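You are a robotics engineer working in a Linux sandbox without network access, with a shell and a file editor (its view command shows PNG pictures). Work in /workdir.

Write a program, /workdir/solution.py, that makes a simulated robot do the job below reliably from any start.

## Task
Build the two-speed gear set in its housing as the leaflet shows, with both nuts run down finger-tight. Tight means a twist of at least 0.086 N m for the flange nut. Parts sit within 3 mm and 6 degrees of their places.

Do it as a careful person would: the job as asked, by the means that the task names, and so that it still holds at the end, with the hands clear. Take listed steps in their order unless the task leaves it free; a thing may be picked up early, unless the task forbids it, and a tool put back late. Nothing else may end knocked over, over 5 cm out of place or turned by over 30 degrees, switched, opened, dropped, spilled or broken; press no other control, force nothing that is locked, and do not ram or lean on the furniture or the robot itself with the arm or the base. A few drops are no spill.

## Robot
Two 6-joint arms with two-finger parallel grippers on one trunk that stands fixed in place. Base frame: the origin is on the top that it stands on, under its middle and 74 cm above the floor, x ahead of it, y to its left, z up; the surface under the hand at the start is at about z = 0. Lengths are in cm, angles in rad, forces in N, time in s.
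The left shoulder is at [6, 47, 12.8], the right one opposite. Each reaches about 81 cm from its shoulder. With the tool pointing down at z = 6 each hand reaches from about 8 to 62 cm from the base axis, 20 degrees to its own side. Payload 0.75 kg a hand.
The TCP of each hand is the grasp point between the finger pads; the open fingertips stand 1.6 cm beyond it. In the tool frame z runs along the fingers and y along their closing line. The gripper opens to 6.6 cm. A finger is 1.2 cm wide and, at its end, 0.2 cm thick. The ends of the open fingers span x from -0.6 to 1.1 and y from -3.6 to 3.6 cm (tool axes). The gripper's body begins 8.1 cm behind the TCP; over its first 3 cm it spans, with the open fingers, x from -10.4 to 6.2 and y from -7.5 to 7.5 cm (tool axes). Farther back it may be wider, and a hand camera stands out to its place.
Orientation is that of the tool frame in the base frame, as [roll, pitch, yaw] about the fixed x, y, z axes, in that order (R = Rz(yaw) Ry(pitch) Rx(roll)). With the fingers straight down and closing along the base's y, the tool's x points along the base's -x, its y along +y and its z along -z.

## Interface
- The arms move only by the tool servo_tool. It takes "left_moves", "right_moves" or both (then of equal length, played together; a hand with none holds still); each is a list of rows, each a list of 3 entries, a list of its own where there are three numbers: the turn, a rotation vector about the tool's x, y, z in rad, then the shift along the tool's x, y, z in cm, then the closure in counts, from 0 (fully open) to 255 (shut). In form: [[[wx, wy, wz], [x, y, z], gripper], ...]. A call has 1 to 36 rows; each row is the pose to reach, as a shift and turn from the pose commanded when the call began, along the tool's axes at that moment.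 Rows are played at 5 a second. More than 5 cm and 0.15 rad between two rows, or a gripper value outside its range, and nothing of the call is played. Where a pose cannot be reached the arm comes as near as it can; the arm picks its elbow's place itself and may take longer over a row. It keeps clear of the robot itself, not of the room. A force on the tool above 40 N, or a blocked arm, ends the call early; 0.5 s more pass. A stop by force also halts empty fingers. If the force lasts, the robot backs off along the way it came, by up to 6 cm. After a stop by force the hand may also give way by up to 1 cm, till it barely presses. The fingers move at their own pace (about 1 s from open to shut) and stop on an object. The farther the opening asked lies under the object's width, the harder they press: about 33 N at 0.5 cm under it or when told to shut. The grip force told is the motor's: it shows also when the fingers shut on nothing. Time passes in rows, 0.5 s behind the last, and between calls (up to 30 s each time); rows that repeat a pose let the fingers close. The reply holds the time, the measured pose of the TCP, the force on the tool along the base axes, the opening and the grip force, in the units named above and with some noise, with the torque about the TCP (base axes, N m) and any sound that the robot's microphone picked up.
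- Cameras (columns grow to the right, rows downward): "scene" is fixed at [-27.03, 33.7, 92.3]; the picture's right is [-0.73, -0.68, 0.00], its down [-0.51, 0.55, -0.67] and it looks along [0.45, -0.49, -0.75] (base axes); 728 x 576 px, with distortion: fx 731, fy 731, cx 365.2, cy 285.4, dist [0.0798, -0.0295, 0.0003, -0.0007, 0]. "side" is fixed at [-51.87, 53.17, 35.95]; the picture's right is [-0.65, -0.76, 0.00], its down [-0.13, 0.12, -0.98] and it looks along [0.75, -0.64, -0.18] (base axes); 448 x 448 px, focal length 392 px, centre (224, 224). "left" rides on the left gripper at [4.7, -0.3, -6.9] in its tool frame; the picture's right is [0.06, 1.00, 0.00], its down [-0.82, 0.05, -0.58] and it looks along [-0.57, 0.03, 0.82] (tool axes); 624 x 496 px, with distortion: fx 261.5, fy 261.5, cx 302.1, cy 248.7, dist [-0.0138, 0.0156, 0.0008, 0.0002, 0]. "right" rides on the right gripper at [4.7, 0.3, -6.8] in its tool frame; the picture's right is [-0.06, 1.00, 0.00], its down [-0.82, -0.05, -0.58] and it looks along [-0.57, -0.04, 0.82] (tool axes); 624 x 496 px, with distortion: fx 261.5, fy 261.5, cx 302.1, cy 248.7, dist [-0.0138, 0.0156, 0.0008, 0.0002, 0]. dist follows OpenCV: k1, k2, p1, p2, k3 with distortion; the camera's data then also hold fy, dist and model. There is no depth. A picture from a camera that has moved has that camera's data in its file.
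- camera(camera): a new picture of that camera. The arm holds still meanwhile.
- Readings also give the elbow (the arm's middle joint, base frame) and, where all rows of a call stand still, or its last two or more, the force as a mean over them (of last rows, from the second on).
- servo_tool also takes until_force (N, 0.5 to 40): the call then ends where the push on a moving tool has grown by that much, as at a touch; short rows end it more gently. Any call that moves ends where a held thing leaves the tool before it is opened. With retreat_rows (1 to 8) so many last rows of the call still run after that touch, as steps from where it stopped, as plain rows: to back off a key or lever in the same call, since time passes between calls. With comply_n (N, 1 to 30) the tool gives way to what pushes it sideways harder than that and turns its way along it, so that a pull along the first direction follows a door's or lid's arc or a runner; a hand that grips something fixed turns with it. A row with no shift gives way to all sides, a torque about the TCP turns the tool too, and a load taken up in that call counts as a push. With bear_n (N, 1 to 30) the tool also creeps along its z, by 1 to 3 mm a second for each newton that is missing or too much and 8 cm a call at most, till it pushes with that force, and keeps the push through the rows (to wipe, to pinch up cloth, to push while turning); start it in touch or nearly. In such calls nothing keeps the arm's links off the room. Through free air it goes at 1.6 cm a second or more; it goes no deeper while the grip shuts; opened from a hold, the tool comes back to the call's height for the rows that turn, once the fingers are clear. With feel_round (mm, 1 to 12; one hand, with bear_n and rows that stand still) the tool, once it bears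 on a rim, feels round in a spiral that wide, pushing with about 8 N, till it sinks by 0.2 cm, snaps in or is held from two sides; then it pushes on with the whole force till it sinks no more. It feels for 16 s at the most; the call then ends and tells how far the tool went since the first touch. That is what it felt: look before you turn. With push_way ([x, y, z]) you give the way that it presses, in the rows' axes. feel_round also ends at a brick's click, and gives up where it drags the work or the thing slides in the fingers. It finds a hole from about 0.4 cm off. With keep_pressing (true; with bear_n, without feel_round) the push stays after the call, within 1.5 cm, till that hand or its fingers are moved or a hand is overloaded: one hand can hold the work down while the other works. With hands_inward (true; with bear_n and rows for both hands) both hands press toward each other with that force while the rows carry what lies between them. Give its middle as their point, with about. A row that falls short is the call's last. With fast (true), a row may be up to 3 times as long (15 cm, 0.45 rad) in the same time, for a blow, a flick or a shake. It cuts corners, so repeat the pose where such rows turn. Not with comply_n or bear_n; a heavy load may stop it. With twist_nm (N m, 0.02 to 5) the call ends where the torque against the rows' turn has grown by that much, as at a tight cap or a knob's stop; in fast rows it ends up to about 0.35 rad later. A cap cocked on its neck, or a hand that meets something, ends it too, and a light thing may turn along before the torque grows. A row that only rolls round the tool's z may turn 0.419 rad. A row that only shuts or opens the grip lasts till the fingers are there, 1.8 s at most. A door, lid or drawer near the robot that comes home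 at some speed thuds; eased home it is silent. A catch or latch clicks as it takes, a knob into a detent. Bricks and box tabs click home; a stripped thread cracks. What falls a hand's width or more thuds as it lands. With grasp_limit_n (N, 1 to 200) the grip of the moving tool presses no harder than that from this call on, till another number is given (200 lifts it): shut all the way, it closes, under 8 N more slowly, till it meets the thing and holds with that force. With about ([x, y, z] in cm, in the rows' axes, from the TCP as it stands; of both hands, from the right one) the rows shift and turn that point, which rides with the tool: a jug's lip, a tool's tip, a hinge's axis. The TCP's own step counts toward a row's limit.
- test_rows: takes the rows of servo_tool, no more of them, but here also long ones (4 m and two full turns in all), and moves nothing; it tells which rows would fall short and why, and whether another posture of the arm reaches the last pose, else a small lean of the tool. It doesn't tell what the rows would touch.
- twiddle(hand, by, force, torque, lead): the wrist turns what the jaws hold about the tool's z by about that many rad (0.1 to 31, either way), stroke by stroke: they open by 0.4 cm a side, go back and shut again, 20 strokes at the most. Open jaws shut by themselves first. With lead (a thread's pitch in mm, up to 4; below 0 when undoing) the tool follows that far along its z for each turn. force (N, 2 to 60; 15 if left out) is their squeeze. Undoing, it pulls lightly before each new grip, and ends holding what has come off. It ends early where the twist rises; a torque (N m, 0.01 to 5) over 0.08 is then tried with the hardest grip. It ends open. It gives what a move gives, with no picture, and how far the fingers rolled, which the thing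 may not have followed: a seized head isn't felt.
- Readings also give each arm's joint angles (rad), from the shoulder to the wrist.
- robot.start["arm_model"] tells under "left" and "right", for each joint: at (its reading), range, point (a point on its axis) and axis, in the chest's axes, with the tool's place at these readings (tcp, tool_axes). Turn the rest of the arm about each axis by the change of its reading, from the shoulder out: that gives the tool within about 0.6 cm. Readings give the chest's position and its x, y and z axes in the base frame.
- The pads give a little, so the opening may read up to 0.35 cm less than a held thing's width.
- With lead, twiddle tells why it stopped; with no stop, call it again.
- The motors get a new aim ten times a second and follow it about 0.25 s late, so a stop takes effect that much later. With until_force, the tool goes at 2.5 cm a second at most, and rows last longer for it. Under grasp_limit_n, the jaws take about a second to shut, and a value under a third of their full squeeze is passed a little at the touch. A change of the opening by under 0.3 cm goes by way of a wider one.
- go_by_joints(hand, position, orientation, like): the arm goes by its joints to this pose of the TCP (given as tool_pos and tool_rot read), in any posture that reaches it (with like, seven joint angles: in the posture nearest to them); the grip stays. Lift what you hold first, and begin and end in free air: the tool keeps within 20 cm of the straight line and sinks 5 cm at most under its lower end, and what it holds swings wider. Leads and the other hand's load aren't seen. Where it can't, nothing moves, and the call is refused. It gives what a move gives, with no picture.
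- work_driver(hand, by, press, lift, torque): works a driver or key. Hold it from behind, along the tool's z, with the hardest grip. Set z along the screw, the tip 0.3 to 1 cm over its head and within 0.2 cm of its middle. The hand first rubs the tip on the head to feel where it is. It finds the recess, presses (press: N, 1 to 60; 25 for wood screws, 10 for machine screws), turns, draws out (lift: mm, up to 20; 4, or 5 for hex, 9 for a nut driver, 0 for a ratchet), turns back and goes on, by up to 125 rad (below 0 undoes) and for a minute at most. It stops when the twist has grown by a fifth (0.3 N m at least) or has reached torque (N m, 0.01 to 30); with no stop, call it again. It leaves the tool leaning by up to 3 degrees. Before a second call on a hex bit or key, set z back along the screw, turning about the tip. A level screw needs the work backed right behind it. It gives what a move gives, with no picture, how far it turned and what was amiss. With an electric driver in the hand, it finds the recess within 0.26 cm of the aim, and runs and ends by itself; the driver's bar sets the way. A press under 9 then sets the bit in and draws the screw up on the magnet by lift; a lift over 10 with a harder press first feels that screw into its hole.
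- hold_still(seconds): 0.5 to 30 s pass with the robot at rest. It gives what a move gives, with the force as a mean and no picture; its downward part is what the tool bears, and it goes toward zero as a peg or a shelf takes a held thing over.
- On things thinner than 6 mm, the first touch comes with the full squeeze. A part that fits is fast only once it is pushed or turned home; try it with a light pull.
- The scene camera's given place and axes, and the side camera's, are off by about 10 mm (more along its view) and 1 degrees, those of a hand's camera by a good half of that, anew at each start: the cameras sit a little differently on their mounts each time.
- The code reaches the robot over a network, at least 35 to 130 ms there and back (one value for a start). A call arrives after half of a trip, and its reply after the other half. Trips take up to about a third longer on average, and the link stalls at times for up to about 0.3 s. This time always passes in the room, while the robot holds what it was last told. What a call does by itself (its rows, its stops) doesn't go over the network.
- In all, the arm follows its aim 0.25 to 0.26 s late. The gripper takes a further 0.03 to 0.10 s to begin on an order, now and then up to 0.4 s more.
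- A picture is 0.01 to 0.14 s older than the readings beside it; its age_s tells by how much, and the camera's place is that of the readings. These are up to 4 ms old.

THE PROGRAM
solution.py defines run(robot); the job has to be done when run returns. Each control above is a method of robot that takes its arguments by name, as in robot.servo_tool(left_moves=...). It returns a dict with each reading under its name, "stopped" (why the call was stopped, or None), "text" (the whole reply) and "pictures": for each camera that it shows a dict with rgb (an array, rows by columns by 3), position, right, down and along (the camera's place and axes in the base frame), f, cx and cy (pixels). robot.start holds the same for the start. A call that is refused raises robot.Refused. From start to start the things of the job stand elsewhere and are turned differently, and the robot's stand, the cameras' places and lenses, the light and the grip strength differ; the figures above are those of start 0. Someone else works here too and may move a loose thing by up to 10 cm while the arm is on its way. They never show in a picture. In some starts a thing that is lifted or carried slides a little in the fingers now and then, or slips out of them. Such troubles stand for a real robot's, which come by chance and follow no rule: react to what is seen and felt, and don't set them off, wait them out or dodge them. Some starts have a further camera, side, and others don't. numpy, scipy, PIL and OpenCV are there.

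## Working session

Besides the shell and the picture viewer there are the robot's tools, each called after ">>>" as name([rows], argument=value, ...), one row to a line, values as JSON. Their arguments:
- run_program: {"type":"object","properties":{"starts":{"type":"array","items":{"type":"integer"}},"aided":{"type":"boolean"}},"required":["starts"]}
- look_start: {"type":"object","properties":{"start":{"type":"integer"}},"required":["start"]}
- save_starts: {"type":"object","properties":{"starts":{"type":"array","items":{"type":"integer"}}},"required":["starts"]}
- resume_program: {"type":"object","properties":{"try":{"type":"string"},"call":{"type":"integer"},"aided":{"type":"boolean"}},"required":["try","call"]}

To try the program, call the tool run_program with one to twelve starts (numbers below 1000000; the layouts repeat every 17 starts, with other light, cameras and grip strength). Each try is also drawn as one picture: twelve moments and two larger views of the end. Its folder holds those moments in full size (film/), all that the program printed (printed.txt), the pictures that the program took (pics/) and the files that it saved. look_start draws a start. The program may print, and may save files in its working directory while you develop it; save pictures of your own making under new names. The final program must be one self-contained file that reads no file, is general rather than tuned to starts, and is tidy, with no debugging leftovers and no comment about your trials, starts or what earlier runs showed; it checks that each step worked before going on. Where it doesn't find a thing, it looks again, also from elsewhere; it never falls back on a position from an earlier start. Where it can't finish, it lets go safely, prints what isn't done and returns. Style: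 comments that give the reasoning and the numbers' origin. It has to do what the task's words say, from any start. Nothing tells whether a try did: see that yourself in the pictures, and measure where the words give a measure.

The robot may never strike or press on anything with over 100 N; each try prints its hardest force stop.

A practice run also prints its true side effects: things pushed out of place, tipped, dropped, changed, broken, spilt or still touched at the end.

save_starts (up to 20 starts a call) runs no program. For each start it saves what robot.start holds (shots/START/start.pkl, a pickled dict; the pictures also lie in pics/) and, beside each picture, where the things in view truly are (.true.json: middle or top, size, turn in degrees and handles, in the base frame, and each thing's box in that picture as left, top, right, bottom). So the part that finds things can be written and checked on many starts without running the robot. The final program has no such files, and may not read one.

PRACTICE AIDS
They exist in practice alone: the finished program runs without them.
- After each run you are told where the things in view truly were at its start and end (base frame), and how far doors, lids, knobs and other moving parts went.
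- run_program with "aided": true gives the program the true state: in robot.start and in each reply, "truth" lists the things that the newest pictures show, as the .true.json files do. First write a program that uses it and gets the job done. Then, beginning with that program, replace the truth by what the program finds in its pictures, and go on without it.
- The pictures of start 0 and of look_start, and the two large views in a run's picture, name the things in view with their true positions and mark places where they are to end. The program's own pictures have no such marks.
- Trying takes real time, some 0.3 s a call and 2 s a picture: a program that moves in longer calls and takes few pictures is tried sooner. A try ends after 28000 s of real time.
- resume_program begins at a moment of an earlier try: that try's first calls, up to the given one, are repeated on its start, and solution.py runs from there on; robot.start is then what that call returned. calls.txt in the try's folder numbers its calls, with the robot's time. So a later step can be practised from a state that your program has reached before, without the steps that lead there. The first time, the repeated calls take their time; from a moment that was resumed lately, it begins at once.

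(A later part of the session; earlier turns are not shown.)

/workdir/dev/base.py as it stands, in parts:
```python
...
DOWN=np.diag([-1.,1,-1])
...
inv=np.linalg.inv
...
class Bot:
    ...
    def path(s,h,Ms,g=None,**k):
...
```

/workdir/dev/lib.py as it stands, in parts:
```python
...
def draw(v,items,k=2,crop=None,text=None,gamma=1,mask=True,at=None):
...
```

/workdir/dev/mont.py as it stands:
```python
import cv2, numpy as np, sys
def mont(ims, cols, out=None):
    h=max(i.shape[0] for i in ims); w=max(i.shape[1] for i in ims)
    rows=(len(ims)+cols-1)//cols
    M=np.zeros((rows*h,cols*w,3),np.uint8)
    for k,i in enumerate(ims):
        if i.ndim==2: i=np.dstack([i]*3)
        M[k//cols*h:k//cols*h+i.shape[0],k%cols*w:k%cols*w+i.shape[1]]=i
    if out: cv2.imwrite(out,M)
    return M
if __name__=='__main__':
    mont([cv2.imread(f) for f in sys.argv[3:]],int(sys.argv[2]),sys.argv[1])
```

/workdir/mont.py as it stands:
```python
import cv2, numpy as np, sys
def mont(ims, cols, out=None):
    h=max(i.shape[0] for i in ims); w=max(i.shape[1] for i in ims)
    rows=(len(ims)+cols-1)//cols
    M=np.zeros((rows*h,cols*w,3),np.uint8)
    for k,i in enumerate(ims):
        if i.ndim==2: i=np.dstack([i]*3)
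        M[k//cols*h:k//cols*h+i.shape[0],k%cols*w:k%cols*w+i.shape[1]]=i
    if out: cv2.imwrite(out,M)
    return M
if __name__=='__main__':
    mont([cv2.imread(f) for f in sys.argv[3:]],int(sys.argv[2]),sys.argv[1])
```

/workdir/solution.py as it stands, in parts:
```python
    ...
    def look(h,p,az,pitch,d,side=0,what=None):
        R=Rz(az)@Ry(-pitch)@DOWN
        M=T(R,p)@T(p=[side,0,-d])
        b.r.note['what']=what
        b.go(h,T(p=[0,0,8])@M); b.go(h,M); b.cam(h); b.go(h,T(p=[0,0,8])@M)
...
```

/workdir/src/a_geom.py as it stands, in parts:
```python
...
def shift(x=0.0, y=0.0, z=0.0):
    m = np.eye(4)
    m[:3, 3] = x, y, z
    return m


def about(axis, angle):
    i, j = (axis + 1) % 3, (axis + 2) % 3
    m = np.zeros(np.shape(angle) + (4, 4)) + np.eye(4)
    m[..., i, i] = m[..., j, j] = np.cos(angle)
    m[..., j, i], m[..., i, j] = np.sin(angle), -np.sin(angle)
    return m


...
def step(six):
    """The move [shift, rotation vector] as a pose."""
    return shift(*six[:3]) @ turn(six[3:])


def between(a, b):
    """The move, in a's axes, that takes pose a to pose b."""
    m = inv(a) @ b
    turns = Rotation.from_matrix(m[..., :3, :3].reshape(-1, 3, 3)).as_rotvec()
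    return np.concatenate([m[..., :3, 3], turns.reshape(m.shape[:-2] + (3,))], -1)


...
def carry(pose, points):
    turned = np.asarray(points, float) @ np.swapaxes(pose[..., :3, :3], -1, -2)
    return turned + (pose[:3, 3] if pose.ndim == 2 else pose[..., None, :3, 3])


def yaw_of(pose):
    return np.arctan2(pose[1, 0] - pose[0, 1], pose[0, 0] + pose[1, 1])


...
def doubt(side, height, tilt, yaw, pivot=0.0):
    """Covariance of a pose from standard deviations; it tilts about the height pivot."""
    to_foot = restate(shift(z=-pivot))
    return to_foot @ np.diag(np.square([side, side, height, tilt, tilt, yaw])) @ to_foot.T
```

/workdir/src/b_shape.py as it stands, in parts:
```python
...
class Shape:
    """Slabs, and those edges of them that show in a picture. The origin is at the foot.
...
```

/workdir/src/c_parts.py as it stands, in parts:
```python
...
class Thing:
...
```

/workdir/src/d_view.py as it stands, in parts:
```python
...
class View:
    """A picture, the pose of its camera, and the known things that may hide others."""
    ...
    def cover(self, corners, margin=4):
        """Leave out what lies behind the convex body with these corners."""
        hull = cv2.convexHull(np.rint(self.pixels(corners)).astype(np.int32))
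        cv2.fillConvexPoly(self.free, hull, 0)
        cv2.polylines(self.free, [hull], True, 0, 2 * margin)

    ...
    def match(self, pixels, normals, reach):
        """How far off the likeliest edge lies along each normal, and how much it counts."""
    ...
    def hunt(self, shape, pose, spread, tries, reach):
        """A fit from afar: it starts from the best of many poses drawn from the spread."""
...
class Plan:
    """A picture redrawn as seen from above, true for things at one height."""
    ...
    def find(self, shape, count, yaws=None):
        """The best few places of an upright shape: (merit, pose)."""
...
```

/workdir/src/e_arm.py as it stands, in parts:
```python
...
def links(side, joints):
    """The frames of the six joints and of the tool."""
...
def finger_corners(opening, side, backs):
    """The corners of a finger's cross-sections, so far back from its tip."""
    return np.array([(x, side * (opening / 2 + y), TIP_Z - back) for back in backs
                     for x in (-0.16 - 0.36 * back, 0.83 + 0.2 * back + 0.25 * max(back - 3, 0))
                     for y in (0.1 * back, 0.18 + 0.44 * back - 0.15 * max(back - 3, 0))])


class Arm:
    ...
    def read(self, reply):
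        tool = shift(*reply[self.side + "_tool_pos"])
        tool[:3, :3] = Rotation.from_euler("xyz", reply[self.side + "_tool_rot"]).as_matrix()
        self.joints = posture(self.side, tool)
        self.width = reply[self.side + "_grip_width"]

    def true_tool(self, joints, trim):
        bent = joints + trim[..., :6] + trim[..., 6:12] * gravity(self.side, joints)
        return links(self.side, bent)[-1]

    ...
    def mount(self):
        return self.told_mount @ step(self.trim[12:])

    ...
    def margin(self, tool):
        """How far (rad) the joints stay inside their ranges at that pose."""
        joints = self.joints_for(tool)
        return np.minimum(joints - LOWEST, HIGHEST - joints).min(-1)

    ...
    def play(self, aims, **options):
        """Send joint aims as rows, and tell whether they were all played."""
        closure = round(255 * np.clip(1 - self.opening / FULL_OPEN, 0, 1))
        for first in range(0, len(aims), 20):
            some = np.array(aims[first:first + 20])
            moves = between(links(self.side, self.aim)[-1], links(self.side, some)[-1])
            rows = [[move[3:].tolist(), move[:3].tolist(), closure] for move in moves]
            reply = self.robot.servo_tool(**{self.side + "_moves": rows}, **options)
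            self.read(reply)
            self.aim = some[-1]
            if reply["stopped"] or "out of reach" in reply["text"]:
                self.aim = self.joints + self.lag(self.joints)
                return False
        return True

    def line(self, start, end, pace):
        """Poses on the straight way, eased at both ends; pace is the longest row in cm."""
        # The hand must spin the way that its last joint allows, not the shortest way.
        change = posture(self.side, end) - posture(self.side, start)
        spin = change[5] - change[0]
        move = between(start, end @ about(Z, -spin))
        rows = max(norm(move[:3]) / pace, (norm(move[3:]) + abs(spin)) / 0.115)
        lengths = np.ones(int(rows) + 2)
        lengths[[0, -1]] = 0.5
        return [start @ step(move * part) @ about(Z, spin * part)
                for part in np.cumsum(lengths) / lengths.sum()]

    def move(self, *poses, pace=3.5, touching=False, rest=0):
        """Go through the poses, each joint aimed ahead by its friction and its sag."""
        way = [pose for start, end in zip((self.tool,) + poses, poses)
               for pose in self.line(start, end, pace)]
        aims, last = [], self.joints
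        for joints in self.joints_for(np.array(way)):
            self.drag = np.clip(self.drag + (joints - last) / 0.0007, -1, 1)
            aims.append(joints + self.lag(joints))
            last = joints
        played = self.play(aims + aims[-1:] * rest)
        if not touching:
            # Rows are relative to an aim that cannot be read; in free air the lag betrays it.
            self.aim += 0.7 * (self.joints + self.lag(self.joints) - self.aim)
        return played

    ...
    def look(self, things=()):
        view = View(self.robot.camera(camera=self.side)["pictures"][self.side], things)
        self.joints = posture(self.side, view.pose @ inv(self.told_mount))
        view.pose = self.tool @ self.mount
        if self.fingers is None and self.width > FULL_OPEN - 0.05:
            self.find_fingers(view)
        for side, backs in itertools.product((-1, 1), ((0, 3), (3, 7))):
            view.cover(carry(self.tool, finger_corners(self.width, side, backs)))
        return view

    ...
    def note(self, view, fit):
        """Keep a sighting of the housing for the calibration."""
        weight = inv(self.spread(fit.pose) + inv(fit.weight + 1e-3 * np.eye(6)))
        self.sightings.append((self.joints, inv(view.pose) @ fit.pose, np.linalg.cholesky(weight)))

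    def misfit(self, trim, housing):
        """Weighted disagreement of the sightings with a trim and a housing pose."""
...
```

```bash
            seen, weight = self.fingers
            weight = inv(inv(weight + 1e-3 * np.eye(6)) + doubt(0.02, 0.05, 0.02, 0.003, TIP_Z))
            errors.append(between(seen, inv(mount)) @ np.linalg.cholesky(weight))
        if self.sightings:
            joints, seen, roots = map(np.array, zip(*self.sightings))
            off = between(seen, inv(self.true_tool(joints, trim) @ mount) @ housing)
            off = np.einsum("ni,nij->nj", off, roots)
            errors.append((off / (1 + (off ** 2).sum(1, keepdims=True) / 30) ** 0.25).ravel())
        return np.concatenate(errors)


E
sed -i 's/^from scipy.spatial.transform import Rotation/from scipy.optimize import least_squares\nfrom scipy.spatial.transform import Rotation/' src/a_geom.py
cat > dev/lib.py <<'E'
import glob,os,sys,pickle,json,time
for _f in sorted(glob.glob('/workdir/src/*.py')): exec(compile(open(_f).read(),_f,'exec'))
from mont import mont
np.set_printoptions(precision=3,suppress=True,linewidth=190)
NAMES={id(v):k for k,v in list(globals().items()) if isinstance(v,Shape)}
_vi=View.__init__
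def _init(s,p,things=()):
    _vi(s,p,things); s.rgb=p['rgb']
View.__init__=_init
def start(s): return pickle.load(open(f'/workdir/shots/{s}/start.pkl','rb'))
def draw(v,items,k=2,crop=None,text=None,gamma=1,mask=True,at=None):
    im=cv2.LUT(np.ascontiguousarray(v.rgb[...,::-1]),(255*(np.arange(256)/255)**gamma).astype('u1'))
    if mask: im[cv2.morphologyEx(v.free,cv2.MORPH_GRADIENT,np.ones((2,2),'u1'))>0]=(255,120,0)
    im=cv2.resize(im,None,fx=k,fy=k,interpolation=cv2.INTER_CUBIC)
    for (shape,M),col in zip(items,itertools.cycle([(0,255,0),(0,0,255),(255,0,255),(0,255,255)])):
        P,W=v.edges(shape,M)
        for p in v.pixels(carry(M,P)): cv2.circle(im,tuple(np.rint(((p+.5)*k-.5)*16).astype(int)),14,col,-1,cv2.LINE_AA,4)
    if crop:
        s,M=items[0]; c=v.pixels(carry(M,s.points.mean(0)))*k if at is None else np.array(at)*k
        im=cv2.getRectSubPix(im,(crop,crop) if np.isscalar(crop) else crop,tuple(np.clip(np.rint(c),0,[im.shape[1]-2,im.shape[0]-2])+.5))
    if text: cv2.putText(im,text,(3,14),0,.45,(0,0,0),3); cv2.putText(im,text,(3,14),0,.45,(255,255,255),1)
    return im
E
cat > t.py <<'E'
import sys; sys.path.insert(0,'/workdir/dev')
from lib import *
ims=[]
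for s in range(17):
    r=start(s); v=View(r['pictures']['scene']); t=time.time()
    C=Plan(v,(30,0),36,1.18,.25).find(HOUSING,3)
    F=[v.fit(HOUSING,p@about(Z,a),doubt(1,1,.02,.05),(6,4,3,2,1.5)) for m,p in C for a in(0,PI)]
    f=max(F,key=lambda f:f.share)
    print(s,np.array([c[0] for c in C]),np.array([g.share for g in F]),f.pose[:3,3],np.degrees(yaw_of(f.pose)).round(1),round(time.time()-t,1),end=' ')
    for h in SHOULDERS:
        v=View(r['pictures'][h]); tool=shift(*r[h+'_tool_pos']); tool[:3,:3]=Rotation.from_euler('xyz',r[h+'_tool_rot']).as_matrix()
        tt=restate(inv(v.pose)@tool); t=time.time()
        f=v.hunt(finger_edges(),tool,tt@np.diag(Arm.TRIM_SPREAD[12:]**2)@tt.T,16,40); print('|',f.share,(inv(f.pose)@v.pose)[:3,3].round(2),end='')
    print(round(time.time()-t,1))
E
python t.py
```

```text
0 [0.592 0.351 0.344] [0.661 0.878 0.358 0.29  0.28  0.264] [32.397 -9.076 -0.619] -89.5 2.0 | 0.99 [ 5.09 -0.07 -7.4 ]| 0.95 [ 4.63  0.53 -6.49]0.3
1 [0.79  0.372 0.351] [0.68  0.905 0.352 0.321 0.354 0.344] [25.154  5.378 -0.159] -89.9 2.1 | 1.0 [ 4.42 -0.51 -6.62]| 0.94 [ 4.95  0.63 -6.84]0.3
2 [0.503 0.405 0.4  ] [0.53  0.743 0.35  0.383 0.206 0.227] [ 25.961 -10.582  -0.113] -89.6 2.1 | 0.95 [ 4.63 -0.34 -7.16]| 0.67 [ 4.17  0.51 -6.56]0.2
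3 [0.778 0.377 0.337] [0.917 0.67  0.301 0.321 0.318 0.33 ] [23.614  5.808 -1.428] -90.7 2.0 | 0.98 [ 4.7   0.41 -7.33]| 0.6 [ 4.58 -0.   -6.96]0.3
4 [0.679 0.354 0.351] [0.662 0.889 0.187 0.286 0.275 0.278] [28.39   4.904 -3.681] -90.3 2.0 | 0.97 [ 4.34 -0.75 -7.21]| 0.86 [ 4.76  0.5  -7.12]0.3
5 [0.754 0.344 0.326] [0.916 0.675 0.211 0.233 0.24  0.202] [31.632  0.777 -0.313] -90.2 2.0 | 0.98 [ 4.51 -0.01 -5.92]| 0.99 [ 5.13  0.44 -7.27]0.3
6 [0.461 0.382 0.335] [0.292 0.391 0.344 0.35  0.229 0.234] [ 29.582 -10.326  -0.098] -89.3 2.0 | 0.99 [ 5.28 -0.57 -6.93]| 0.98 [ 4.17  0.54 -6.32]0.3
7 [0.525 0.391 0.363] [0.459 0.612 0.368 0.367 0.337 0.383] [24.396 -4.956  0.196] -89.7 2.3 | 0.99 [ 4.56 -0.43 -6.79]| 0.97 [ 5.    0.56 -7.48]0.3
8 [0.444 0.333 0.329] [0.663 0.496 0.353 0.425 0.378 0.37 ] [30.221 -9.817  0.246] -90.7 2.1 | 1.0 [ 5.25 -0.65 -7.48]| 0.99 [ 5.21  0.3  -7.36]0.3
9 [0.734 0.324 0.308] [0.849 0.64  0.23  0.293 0.257 0.317] [30.366 -1.162 -0.199] -90.5 2.3 | 1.0 [ 4.55 -0.4  -7.19]| 0.97 [ 4.45  0.16 -6.62]0.4
10 [0.742 0.403 0.391] [0.91  0.681 0.224 0.237 0.384 0.344] [31.241  1.432  0.538] -89.9 2.1 | 1.0 [ 4.99 -0.22 -6.54]| 1.0 [ 5.24 -0.05 -7.85]0.3
11 [0.605 0.354 0.32 ] [0.86  0.625 0.247 0.267 0.127 0.122] [31.249 -0.493 -2.285] -90.2 2.2 | 0.96 [ 3.62 -0.27 -6.45]| 0.99 [ 4.67  0.14 -7.09]0.3
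12 [0.435 0.422 0.385] [0.421 0.669 0.327 0.329 0.334 0.385] [31.182  2.217 -0.37 ] -89.9 2.1 | 0.95 [ 4.65 -0.27 -7.36]| 0.94 [ 4.64  0.84 -6.11]0.3
13 [0.581 0.408 0.339] [0.56  0.788 0.301 0.316 0.218 0.217] [29.911  3.629 -0.69 ] -89.9 2.1 | 0.95 [ 4.72 -0.1  -6.63]| 0.5 [ 4.5   0.86 -7.15]0.4
14 [0.374 0.339 0.313] [0.444 0.625 0.224 0.216 0.357 0.371] [32.088 -8.309 -0.009] -89.0 2.2 | 1.0 [ 4.28 -0.32 -6.14]| 0.99 [ 5.42  0.39 -6.73]0.3
15 [0.779 0.344 0.344] [0.656 0.881 0.355 0.337 0.358 0.352] [30.445  0.502  0.917] -89.5 2.2 | 1.0 [ 4.78 -0.85 -7.32]| 0.97 [ 4.66  0.28 -6.49]0.4
16 [0.626 0.381 0.335] [0.681 0.918 0.235 0.215 0.319 0.347] [31.664 -1.128  2.314] -89.7 2.1 | 0.99 [ 4.89 -0.47 -7.05]| 0.95 [ 4.79  0.6  -6.48]0.3
```

```bash
cd /workdir && cat > src/f_bench.py <<'E'
# ---------------------------------------------------------------------------
# The bench: where the housing and the parts are
# ---------------------------------------------------------------------------

def hand_pose(point, heading, pitch=0.0):
    """The tool at a point, its camera looking along heading, its fingers raised by pitch."""
    return shift(*point) @ about(Z, heading) @ about(Y, -pitch) @ DOWN


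class Bench:
    def __init__(self, robot):
        self.robot = robot
        self.arms = [Arm(robot, side) for side in SHOULDERS]
        self.housing = Thing(HOUSING, np.eye(4))
        self.things = []

    def park(self, arm):
        x, y, _ = SHOULDERS[arm.side]
        arm.move(hand_pose((x + 22, y, 24), 0.0))

    def viewpoint(self, arm, point, distance, spin=0.0, lean=0.0, pitch=0.0):
        """A pose within reach from which the point shows beyond the fingertips."""
        outward = np.asarray(point) - SHOULDERS[arm.side]
        facing = shift(*point) @ about(Z, np.arctan2(outward[1], outward[0]))
        for angle in np.arange(lean, 1.1, 0.05):
            pose = (facing @ about(Y, -angle) @ hand_pose((0, 0, 0), spin, pitch)
                    @ shift(0.13 * distance - arm.mount[0, 3], 0, -distance - arm.mount[2, 3]))
            if arm.margin(pose) > 0.1:
                return pose
        return None

    def spot_housing(self):
        view = View(self.robot.camera(camera="scene")["pictures"]["scene"])
        places = Plan(view, (30, 0), 36, HOUSING.face, 0.25).find(HOUSING, 3)
        fits = [view.fit(HOUSING, pose @ about(Z, yaw), doubt(1, 1, 0.02, 0.05), (6, 4, 3, 2, 1.5))
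                for _, pose in places for yaw in (0, PI)]
        best = max(fits, key=lambda fit: fit.share)
        self.housing.pose = shift(*best.pose[:2, 3]) @ about(Z, yaw_of(best.pose))

    def solve(self):
        """Fit both arms' trims and the housing's place to all sightings."""
        def housing(v):
            return self.housing.pose @ step([v[0], v[1], 0, 0, 0, v[2]])

        def errors(v):
            parts = [arm.misfit(trim, housing(v)) for arm, trim in zip(self.arms, v[3:].reshape(2, -1))]
            return np.concatenate(parts + [v[:3] / [1.5, 1.5, 0.03]])

        best = least_squares(errors, np.concatenate([np.zeros(3)] + [arm.trim for arm in self.arms]),
                             method="lm", ftol=1e-5).x
        self.housing.pose = housing(best)
        for arm, trim in zip(self.arms, best[3:].reshape(2, -1)):
            arm.trim = trim

    def calibrate(self, arm):
        middle = carry(self.housing.pose, [0, 0, DECK])
        for way in (30, 0, 0.5), (25, 1.3, 0.1, 0.3), (23, 2.5, 0.3), (22, 0.3), (25, -1.3, 0.1, 0.3):
            pose = self.viewpoint(arm, middle, *way)
            if pose is None:
                continue
            arm.move(pose, rest=2)
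            view = arm.look()
            loose = 1 / (1 + len(arm.sightings)) ** 2
            spread = (arm.spread(self.housing.pose, np.full(6, 0.025)) + doubt(1, 1, 0.01, 0.02)) * loose
            fit = view.hunt(HOUSING, self.housing.pose, spread, 40, 40)
            if fit.share > 0.7:
                arm.note(view, fit)
                self.solve()


def run(robot):
    bench = Bench(robot)
    for arm in bench.arms:
        bench.park(arm)
    bench.spot_housing()
    for arm in bench.arms:
        bench.calibrate(arm)
        out = np.sign(SHOULDERS[arm.side][1])
        for x, y, heading in (38, 12, 0), (40, 36, 0), (22, 32, 0), (16, 13, 0), (16, 30, -PI/2), (18, 48, -PI/2):
            arm.move(hand_pose((x, out * y, 21), out * heading, 0.2), rest=2)
            arm.look()
        bench.park(arm)
    save(bench)
E
cat > dev/hook.py <<'E'
# ---- development hooks (not part of the final file) ----
import pickle as _pk, time as _time, traceback as _tb, sys as _sys, io as _io, os as _os, glob as _glob
np.set_printoptions(precision=2,suppress=True,linewidth=190)
_SH={k:v for k,v in list(globals().items()) if isinstance(v,Shape)}
_CL={k:v for k,v in list(globals().items()) if isinstance(v,type) and v.__module__==Shape.__module__}
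_NM={id(v):k for k,v in {**_SH,**_CL}.items()}
class _P(_pk.Pickler):
    def persistent_id(s,o): return 'robot' if isinstance(o,_Log) else 'view' if isinstance(o,View) else _NM.get(id(o))
class _U(_pk.Unpickler):
    def persistent_load(s,k): return _L if k=='robot' else None if k=='view' else globals()[k]
_L=None
def _stack(): 
    f=_sys._getframe(2); o=[]
    while f and f.f_code.co_name not in('run',):
        if not f.f_code.co_name.startswith(('_','<')): o.append(f.f_code.co_name)
        f=f.f_back
    return o[::-1]
def _rec(kind,**k):
    if _L: _pk.dump(dict(k,kind=kind,call=_L.n,t=_L.t,stack=_stack()),_L.f); _L.f.flush()
def dbg(*a):
    if _L: print('[%d %.0fs]'%(_L.n,_L.t),*[round(float(x),3) if isinstance(x,(float,np.floating)) else x for x in a],file=_L.txt,flush=True)
class _Log:
    def __init__(s,robot):
        s.r=robot; s.start=robot.start; s.Refused=robot.Refused; s.f=open('rec.pkl','wb'); s.txt=open('dbg.txt','w'); s.n=0; s.t=0; s.truth=None; _os.makedirs('im',exist_ok=True)
    def __getattr__(s,n):
        def _f(**k):
            r=getattr(s.r,n)(**k); s.n+=1; s.t=r.get('time_s',s.t); q=dict(r); q['pictures']={}
            if r.get('truth'): s.truth=r['truth']
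            for c,p in r.get('pictures',{}).items():
                p['id']='%d_%s'%(s.n,c); cv2.imwrite('im/%s.png'%p['id'],p['rgb'][...,::-1]); q['pictures'][c]=dict(p,rgb=None)
            _rec('call',name=n,args=k,reply=q)
            if n!='camera':
                x=[l for l in r['text'].split('\n') if l.strip() and not l.startswith(('left_','right_','chest','time_s'))]
                if r['stopped'] or len(x)>1 or n!='servo_tool' or (x and len(x[0])>30): dbg('   >>',n,r['stopped'],x)
            return r
        return _f
def _wrap(cls,name,after):
    f=getattr(cls,name)
    def _g(s,*a,**k):
        r=f(s,*a,**k); after(s,r,*a,**k); return r
    setattr(cls,name,_g)
def _v(s,r,p,things=()): s.id=p.get('id'); s.covers=[]
_wrap(View,'__init__',_v)
_wrap(View,'cover',lambda s,r,c,margin=4: s.covers.append((carry(inv(s.pose),c),margin)))
def _fit(s,r,shape,pose,spread,reaches=(5,3,2,1.5),expected=None,**k):
    _rec('fit',view=s.id,cam=s.pose,shape=_NM.get(id(shape)),pose=pose,spread=spread,reaches=reaches,expected=expected,fit=tuple(r),things=[(_NM.get(id(t.shape)),t.pose) for t in s.things],covers=list(s.covers))
_wrap(View,'fit',_fit)
def _look(s,v,*a,**k): _rec('look',view=v.id,cam=v.pose,side=s.side,joints=s.joints,tool=s.tool,covers=list(v.covers),width=s.width)
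_wrap(Arm,'look',_look)
def _play(s,r,aims,**k): _rec('play',side=s.side,aim=aims[-1],n=len(aims),joints=s.joints,drag=s.drag,tool=s.tool,ok=r)
_wrap(Arm,'play',_play)
def save(o,name='end'):
    with open('state_%s.pkl'%name,'wb') as f: _P(f).dump(o)
    dbg('STATE',name)
def load(run,name):
    with open(_glob.glob('/workdir/runs/%s*/state_%s.pkl'%(run,name))[0],'rb') as f: return _U(f).load()
_run=run
def run(robot):
    global _L
    _L=_Log(robot); t=_time.time()
    try: (globals().get('dev_run') or _run)(_L)
    except Exception: _tb.print_exc(file=_sys.stdout); dbg(_tb.format_exc())
    print('calls',_L.n,'sim',_L.t,'real',round(_time.time()-t),'cpu',round(_time.process_time()))
E
cat > build.py <<'E'
import sys,glob,re
src=''.join(open(f).read() for f in sorted(glob.glob('/workdir/src/*.py')))
if 'final' in sys.argv:
    src=''.join(l for l in src.splitlines(True) if not re.match(r'\s*(dbg|save)\(',l))
    src=src.rstrip()+'\n'
else:
    src+='\n'+open('/workdir/dev/hook.py').read()+''.join(open(f).read() for f in sys.argv[1:])
compile(src,'solution.py','exec'); open('/workdir/solution.py','w').write(src)
E
cat >> dev/lib.py <<'E'
exec(open('/workdir/dev/hook.py').read()); np.set_printoptions(precision=3,suppress=True,linewidth=190)
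class Run:
    def __init__(s,name):
        s.dir=(glob.glob(f'/workdir/runs/{name}') or glob.glob(f'/workdir/runs/{name}*'))[0]; s.name=os.path.basename(s.dir); s.E=[]; f=open(s.dir+'/rec.pkl','rb')
        while True:
            try: s.E.append(pickle.load(f))
            except Exception: break
        s.pics={p['id']:p for e in s.of('call') for p in e['reply']['pictures'].values()}
    def of(s,kind): return [e for e in s.E if e['kind']==kind]
    def view(s,e):
        v=View(dict(s.pics[e['view']],rgb=cv2.imread(f"{s.dir}/im/{e['view']}.png")[...,::-1]),[Thing(globals()[n],p) for n,p in e.get('things',()) if n]); v.pose=e['cam']
        for c,m in e['covers']: v.cover(carry(v.pose,c),m)
        return v
    def state(s,name='end'):
        with open(f'{s.dir}/state_{name}.pkl','rb') as f: return _U(f).load()
def runs(pat): return [Run(os.path.basename(d)) for d in sorted(glob.glob(f'/workdir/runs/{pat}*')) if os.path.exists(d+'/rec.pkl')]
E
python build.py
```

```text
(no output)
```

>>> run_program(starts=[0,1])

```text
start 0: the program ran to its end; ended at 121 s after 57 calls; force stops 0; side effects: none; picture: runs/009_start0/film.png
truly, at the start (base frame, cm): ball bearing middle [33.7, 12.5, 0.5], turned 6.0 degrees; ball bearing middle [39.9, -5.4, 0.5], turned 167.0 degrees; ball bearing middle [46.2, -4.6, 0.5], turned -174.0 degrees; ball bearing middle [14.3, -2.3, 0.5], turned 70.0 degrees; input shaft middle [41.0, 17.5, 5.0], turned -25.0 degrees; output shaft middle [41.0, 12.5, 5.0], turned -12.0 degrees; small drive gear middle [46.6, 27.0, 0.7], turned -127.0 degrees; large driven gear middle [16.5, -15.4, 0.7], turned -79.0 degrees; large drive gear middle [19.9, -40.3, 0.7], turned 95.0 degrees; small driven gear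 middle [46.3, 7.4, 0.7], turned -62.0 degrees; spacer sleeve middle [33.0, -42.8, 1.0], turned 106.0 degrees; grooved shift collar middle [46.2, -16.5, 1.0], turned -137.0 degrees; shift fork middle [6.8, -18.4, 1.2], turned -87.0 degrees; shift rail middle [41.0, 7.5, 3.8], turned 92.0 degrees; bearing plate middle [42.7, -39.6, 0.5], turned -90.0 degrees; flange nut middle [21.3, -27.6, 0.5], turned 98.0 degrees
truly, at the end (base frame, cm): ball bearing middle [33.7, 12.5, 0.5], turned 6.0 degrees; ball bearing middle [39.9, -5.4, 0.5], turned 167.0 degrees; ball bearing middle [46.2, -4.6, 0.5], turned -174.0 degrees; ball bearing middle [14.3, -2.3, 0.5], turned 70.0 degrees; input shaft middle [41.0, 17.5, 5.0], turned -25.0 degrees; output shaft middle [41.0, 12.5, 5.0], turned -12.0 degrees; small drive gear middle [46.6, 27.0, 0.7], turned -127.0 degrees; large driven gear middle [16.5, -15.4, 0.7], turned -79.0 degrees; large drive gear middle [19.9, -40.3, 0.7], turned 95.0 degrees; small driven gear middle [46.3, 7.4, 0.7], turned -62.0 degrees; spacer sleeve middle [33.0, -42.8, 1.0], turned 106.0 degrees; grooved shift collar middle [46.2, -16.5, 1.0], turned -137.0 degrees; shift fork middle [6.8, -18.4, 1.2], turned -87.0 degrees; shift rail middle [41.0, 7.5, 3.8], turned 92.0 degrees; bearing plate middle [42.7, -39.6, 0.5], turned -90.0 degrees; flange nut middle [21.3, -27.6, 0.5], turned 98.0 degrees
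calls 57 sim 120.8 real 155 cpu 19

start 1: the program ran to its end; ended at 118 s after 57 calls; force stops 0; side effects: none; picture: runs/009_start1/film.png
truly, at the start (base frame, cm): ball bearing middle [26.2, 33.5, 0.5], turned -130.0 degrees; ball bearing middle [35.1, 45.0, 0.5], turned 134.0 degrees; ball bearing middle [41.6, 28.2, 0.5], turned -51.0 degrees; ball bearing middle [6.3, 31.0, 0.5], turned 90.0 degrees; input shaft middle [36.0, 32.5, 5.0], turned -25.0 degrees; output shaft middle [36.0, 27.5, 5.0], turned -12.0 degrees; small drive gear middle [17.1, 27.2, 0.7], turned -16.0 degrees; large driven gear middle [15.7, -10.1, 0.7], turned -92.0 degrees; large drive gear middle [20.5, -29.0, 0.7], turned 56.0 degrees; small driven gear middle [35.7, 12.4, 0.7], turned -69.0 degrees; spacer sleeve middle [30.3, -23.6, 1.0], turned 48.0 degrees; grooved shift collar middle [36.9, -27.2, 1.0], turned -109.0 degrees; shift fork middle [44.0, -35.0, 1.2], turned 81.0 degrees; shift rail middle [36.0, 22.5, 3.8], turned 92.0 degrees; bearing plate middle [36.3, -6.8, 0.5], turned -103.0 degrees; flange nut middle [42.6, 15.9, 0.5], turned -120.0 degrees
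truly, at the end (base frame, cm): ball bearing middle [26.2, 33.5, 0.5], turned -130.0 degrees; ball bearing middle [35.1, 45.0, 0.5], turned 134.0 degrees; ball bearing middle [41.6, 28.2, 0.5], turned -51.0 degrees; ball bearing middle [6.3, 31.0, 0.5], turned 90.0 degrees; input shaft middle [36.0, 32.5, 5.0], turned -25.0 degrees; output shaft middle [36.0, 27.5, 5.0], turned -12.0 degrees; small drive gear middle [17.1, 27.2, 0.7], turned -16.0 degrees; large driven gear middle [15.7, -10.1, 0.7], turned -92.0 degrees; large drive gear middle [20.5, -29.0, 0.7], turned 56.0 degrees; small driven gear middle [35.7, 12.4, 0.7], turned -69.0 degrees; spacer sleeve middle [30.3, -23.6, 1.0], turned 48.0 degrees; grooved shift collar middle [36.9, -27.2, 1.0], turned -109.0 degrees; shift fork middle [44.0, -35.0, 1.2], turned 81.0 degrees; shift rail middle [36.0, 22.5, 3.8], turned 92.0 degrees; bearing plate middle [36.3, -6.8, 0.5], turned -103.0 degrees; flange nut middle [42.6, 15.9, 0.5], turned -120.0 degrees
calls 57 sim 118.4 real 152 cpu 18
```

```bash
cd /workdir; cat runs/009_start0/dbg.txt | head -20; head -12 runs/009_start0/calls.txt | cut -c1-150; cat > t.py <<'E'
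import sys; sys.path.insert(0,'/workdir/dev')
from lib import *
for R in runs(sys.argv[1]):
    b=R.state(); print(R.name,b.housing.pose[:3,3],np.degrees(yaw_of(b.housing.pose)))
    best={}
    for e in R.of('fit'):
        if e['shape']=='HOUSING' and e['fit'][1]>=best.get(e['view'],e)['fit'][1]: best[e['view']]=e
    print([(k,round(float(e['fit'][1]),2),e['fit'][2]) for k,e in best.items()])
    for a in b.arms:
        print(a.side,a.trim[:6],a.trim[6:12]*1e3,a.trim[12:],'fing',between(a.fingers[0],inv(a.mount))[:3])
        for j,seen,_ in a.sightings: print('    ',between(seen,inv(a.true_tool(j,a.trim)@a.mount)@b.housing.pose)*[10,10,10,1e3,1e3,1e3])
    ims=[draw(R.view(e),[(HOUSING,b.housing.pose)],1) for e in R.of('look')]
    mont([cv2.resize(i,None,fx=.6,fy=.6,interpolation=cv2.INTER_AREA) for i in ims],5,'v/a.png')
E
python t.py 009
```

```text
[1 1s]    >> hold_still None []
[3 2s]    >> hold_still None []
[5 5s]    >> servo_tool None ["left joints allow a turn about the tool's z of: [2.967, -2.967]"]
[6 8s]    >> servo_tool None ["right joints allow a turn about the tool's z of: [2.967, -2.967]"]
[8 15s]    >> servo_tool None ["left joints allow a turn about the tool's z of: [2.967, -2.967]"]
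[10 21s]    >> servo_tool None ["left joints allow a turn about the tool's z of: [4.363, -1.571]"]
[12 26s]    >> servo_tool None ["left joints allow a turn about the tool's z of: [5.411, -0.524]"]
[14 32s]    >> servo_tool None ["left joints allow a turn about the tool's z of: [3.316, -2.618]"]
[15 33s]    >> servo_tool None ["left joints allow a turn about the tool's z of: [3.316, -2.793]"]
[17 39s]    >> servo_tool None ["left joints allow a turn about the tool's z of: [1.396, -4.538]"]
[19 46s]    >> servo_tool None ["left joints allow a turn about the tool's z of: [3.316, -2.618]"]
[20 48s]    >> servo_tool None ["left joints allow a turn about the tool's z of: [3.84, -2.094]"]
[22 51s]    >> servo_tool None ["left joints allow a turn about the tool's z of: [3.316, -2.618]"]
[24 53s]    >> servo_tool None ["left joints allow a turn about the tool's z of: [3.84, -2.094]"]
[26 56s]    >> servo_tool None ["left joints allow a turn about the tool's z of: [4.363, -1.571]"]
[28 61s]    >> servo_tool None ["left joints allow a turn about the tool's z of: [2.269, -3.665]"]
[30 63s]    >> servo_tool None ["left joints allow a turn about the tool's z of: [1.047, -4.887]"]
[32 67s]    >> servo_tool None ["left joints allow a turn about the tool's z of: [2.967, -2.967]"]
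[33 71s]    >> servo_tool None ["right joints allow a turn about the tool's z of: [2.967, -2.967]"]
[35 78s]    >> servo_tool None ["right joints allow a turn about the tool's z of: [4.538, -1.396]"]
1 1.1 s hold_still
2 1.2 s camera
3 2.3 s hold_still
4 2.4 s camera
5 5.4 s servo_tool
6 8.2 s servo_tool
7 8.3 s camera
8 14.6 s servo_tool
9 14.7 s camera
10 20.9 s servo_tool
11 21.0 s camera
12 26.0 s servo_tool
009_start0 [31.469 -9.829  0.   ] -89.9247080983704
[('7_scene', 0.88, 564), ('9_left', 0.88, 510), ('11_left', 0.9, 490), ('13_left', 0.94, 333), ('16_left', 0.92, 445), ('18_left', 0.85, 516), ('34_right', 0.9, 490), ('36_right', 0.9, 503), ('38_right', 0.93, 519), ('41_right', 0.94, 374), ('44_right', 0.91, 495)]
left [ 0.026 -0.013 -0.001 -0.06   0.002 -0.023] [ 0.     0.47  -0.133  1.36  -0.738 -0.123] [ 0.229  0.051 -0.735 -0.     0.005 -0.012] fing [ 0.003 -0.02   0.001]
     [-0.117  0.458  0.325  1.005  1.047  1.282]
     [-0.454 -0.603 -0.174 -0.429  0.414 -1.064]
     [-0.305 -0.37  -0.436 -1.845  0.015  0.011]
     [ 0.135  0.18  -0.24   0.894 -0.465  0.403]
     [ 0.603  0.426  0.58  -0.176 -1.201  0.282]
right [-0.003 -0.01  -0.005  0.022 -0.026 -0.055] [ 0.     0.507 -0.256  2.137  3.172 -0.102] [ 0.269 -0.105  0.279  0.006 -0.001 -0.006] fing [0.006 0.014 0.016]
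     [ 0.111 -0.078  0.011 -1.282 -0.703  0.354]
     [ 0.394 -0.074 -0.468 -1.185 -1.338 -2.731]
     [-0.156 -0.426  0.034 -0.69   0.794  0.557]
     [-0.051  0.628 -0.147  1.205  1.158 -0.177]
     [-0.326 -0.213  0.372  0.312 -0.22   2.463]
009_start1 [25.889  4.913  0.   ] -90.49786533071168
[('7_scene', 0.9, 592), ('9_left', 0.87, 500), ('11_left', 0.86, 493), ('13_left', 0.94, 383), ('16_left', 0.92, 479), ('19_left', 0.82, 494), ('35_right', 0.89, 496), ('37_right', 0.88, 505), ('39_right', 0.93, 521), ('42_right', 0.93, 356), ('44_right', 0.9, 479)]
left [-0.024  0.017 -0.022  0.055  0.011  0.022] [ 0.    -0.307  0.6    1.528 -0.686 -0.119] [-0.257  0.19   0.287  0.006 -0.006 -0.005] fing [ 0.001 -0.009  0.025]
     [-0.403 -0.224 -0.807  1.69  -0.503 -0.144]
     [-0.992 -0.287 -0.832 -0.098  4.142 -3.032]
     [-0.032  0.241  0.069  0.711  0.737  2.076]
     [ 0.074  0.098  0.215 -1.988  0.408  0.122]
     [ 1.034  0.955  1.17   2.606 -1.632  1.718]
right [-0.008 -0.01  -0.003  0.016  0.017 -0.001] [ 0.     0.377  0.312 -1.141 -1.296 -0.24 ] [ 0.348 -0.216 -0.188 -0.009 -0.     0.009] fing [0.004 0.002 0.027]
     [-0.091 -0.1   -0.245  1.409  0.163  0.062]
     [-0.358  0.285  0.439  0.286  0.179 -1.377]
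     [ 0.99  -0.22  -0.277 -0.505 -2.1   -1.703]
     [-0.697  0.17  -0.178 -2.288  2.027  0.962]
     [ 0.203 -0.007  0.091  0.265 -2.387  2.057]
```

View /workdir/v/a.png

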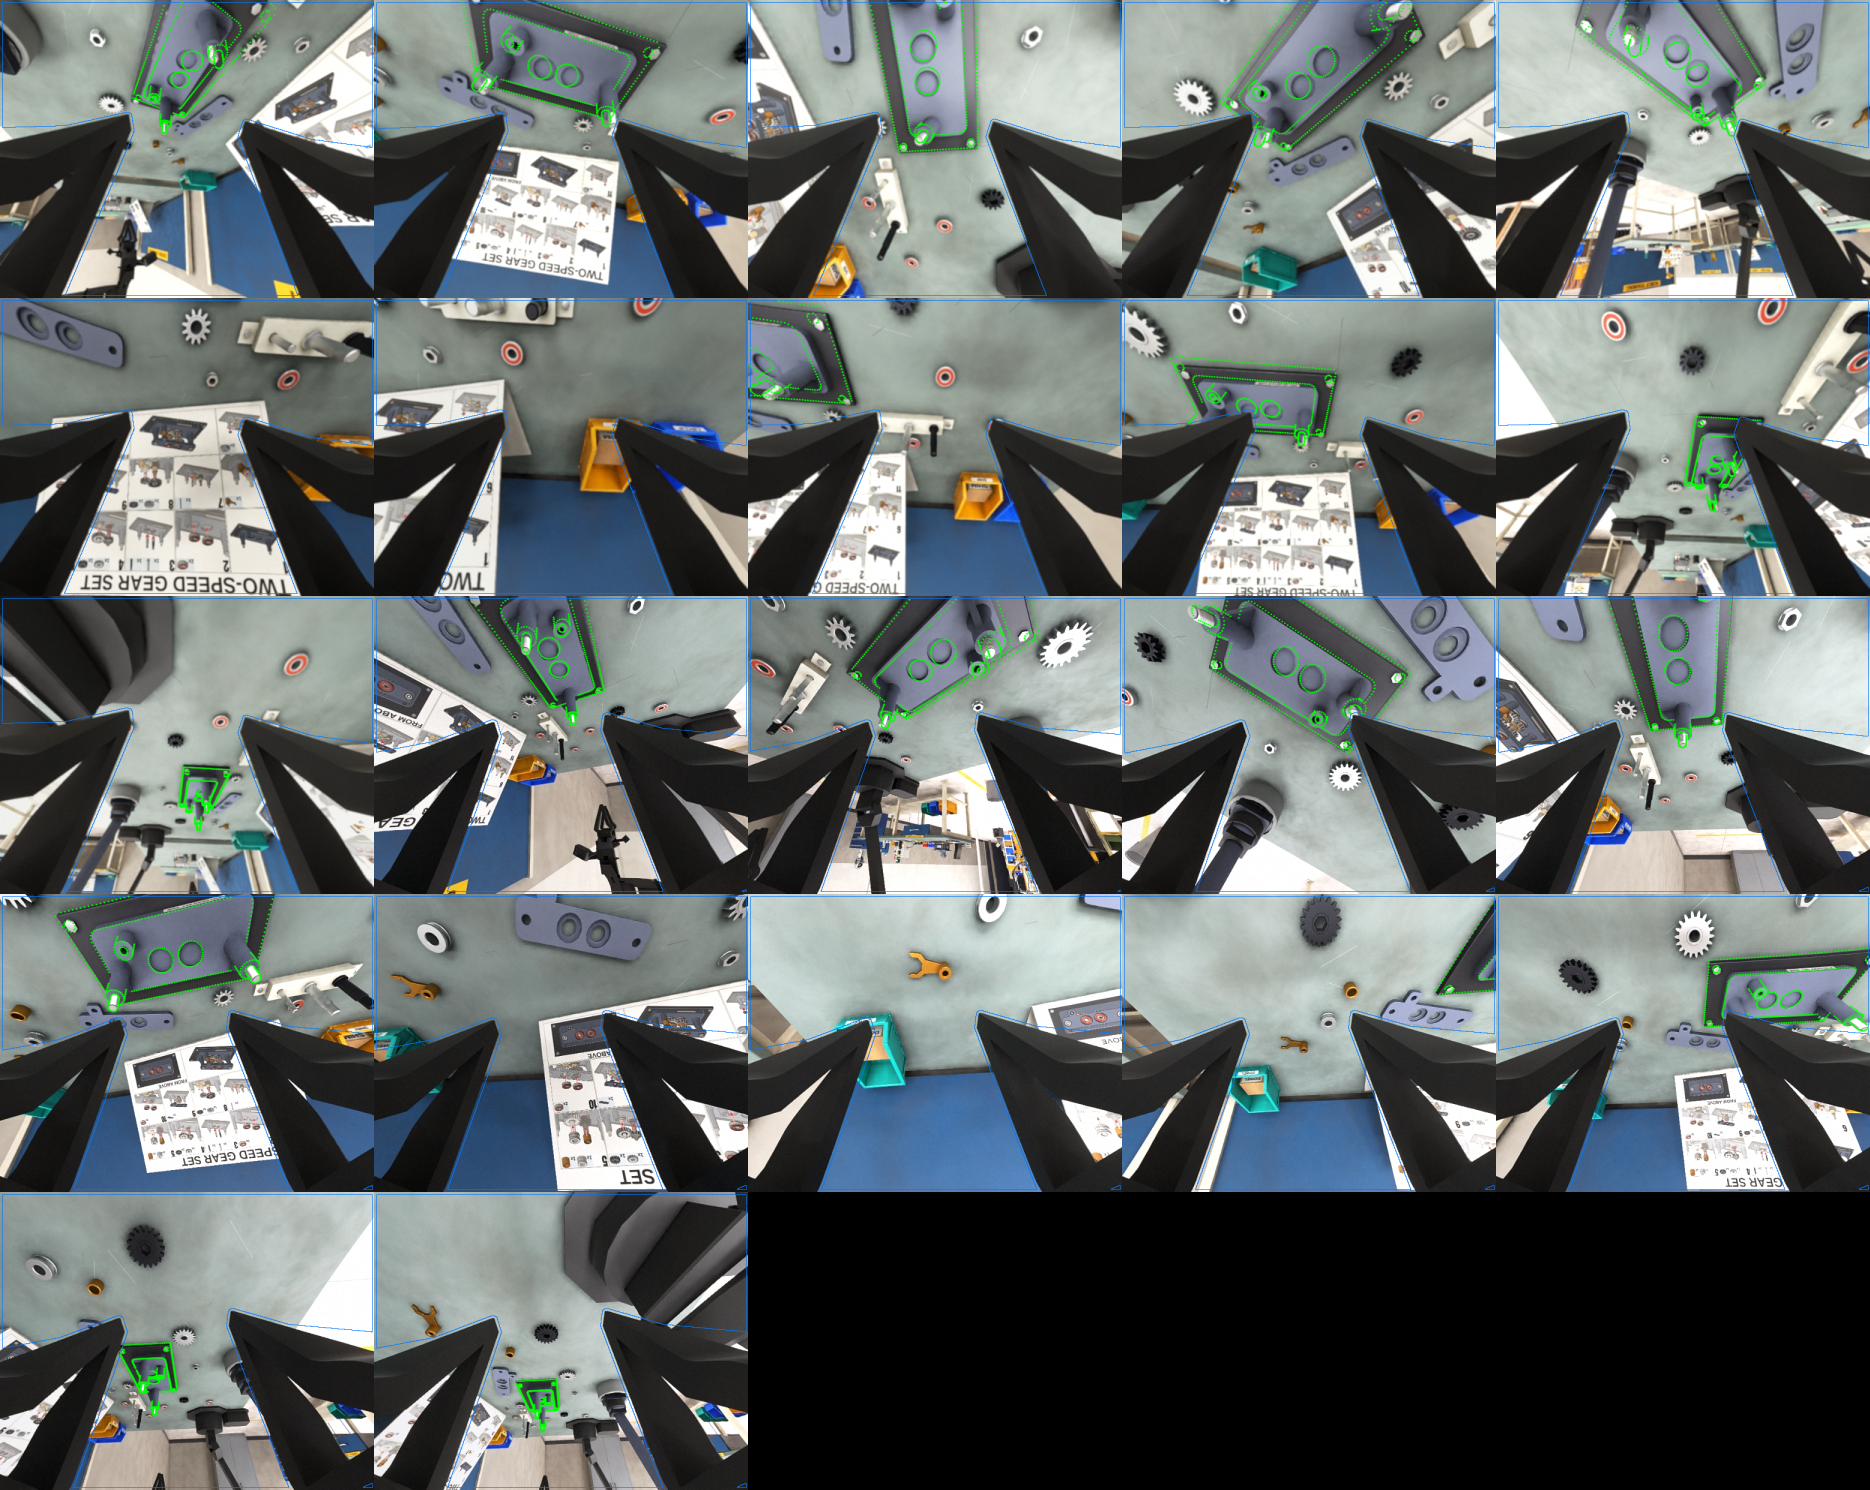

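```bash
cd /workdir && python - <<'E'
import re
p='src/e_arm.py'; s=open(p).read()
s=s.replace("0.83 + 0.2 * back + 0.25 * max(back - 3, 0))","0.83 + 0.2 * back + 0.25 * max(back - 1.5, 0))")
s=s.replace("((0, 3), (3, 7))","((0, 1.5), (1.5, 3), (3, 7))")
s=s.replace("""        for first in range(0, len(aims), 20):
            some = np.array(aims[first:first + 20])
            moves = between(links(self.side, self.aim)[-1], links(self.side, some)[-1])
            rows = [[move[3:].tolist(), move[:3].tolist(), closure] for move in moves]
            reply = self.robot.servo_tool(**{self.side + "_moves": rows}, **options)
            self.read(reply)
            self.aim = some[-1]
""","""        while aims:
            poses = links(self.side, np.array([self.aim] + aims[:36]))[-1]
            shifts, turns = norm(between(poses[:-1], poses[1:]).reshape(-1, 2, 3), axis=2).T
            # A call stays under half a turn, where a rotation vector would jump.
            count = max(np.searchsorted(np.cumsum(turns), 3.0), 1)
            rows = [[move[3:].tolist(), move[:3].tolist(), closure]
                    for move in between(poses[0], poses[1:count + 1])]
            reply = self.robot.servo_tool(**{self.side + "_moves": rows}, **options,
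                                          fast=bool(shifts.max() > 4.9 or turns.max() > 0.148))
            self.read(reply)
            self.aim, aims = aims[count - 1].copy(), aims[count:]
""")
s=s.replace("""abs(spin)) / 0.115)
        lengths = np.ones(int(rows) + 2)
        lengths[[0, -1]] = 0.5
""","""abs(spin)) * 20 / pace)
        count = np.arange(1, int(rows + min(rows, 1)) + 3)
        lengths = np.minimum(np.minimum(count, count[::-1]), 3)
""")
s=s.replace("pace=3.5,","pace=5.0,")
open(p,'w').write(s)
p='dev/hook.py'; s=open(p).read()
s=s.replace("'chest','time_s'))]","'chest','time_s')) and 'joints allow' not in l]").replace("len(x)>1 or n!='servo_tool' or (x and len(x[0])>30)","x")
open(p,'w').write(s)
E
python build.py
```

```text
(no output)
```

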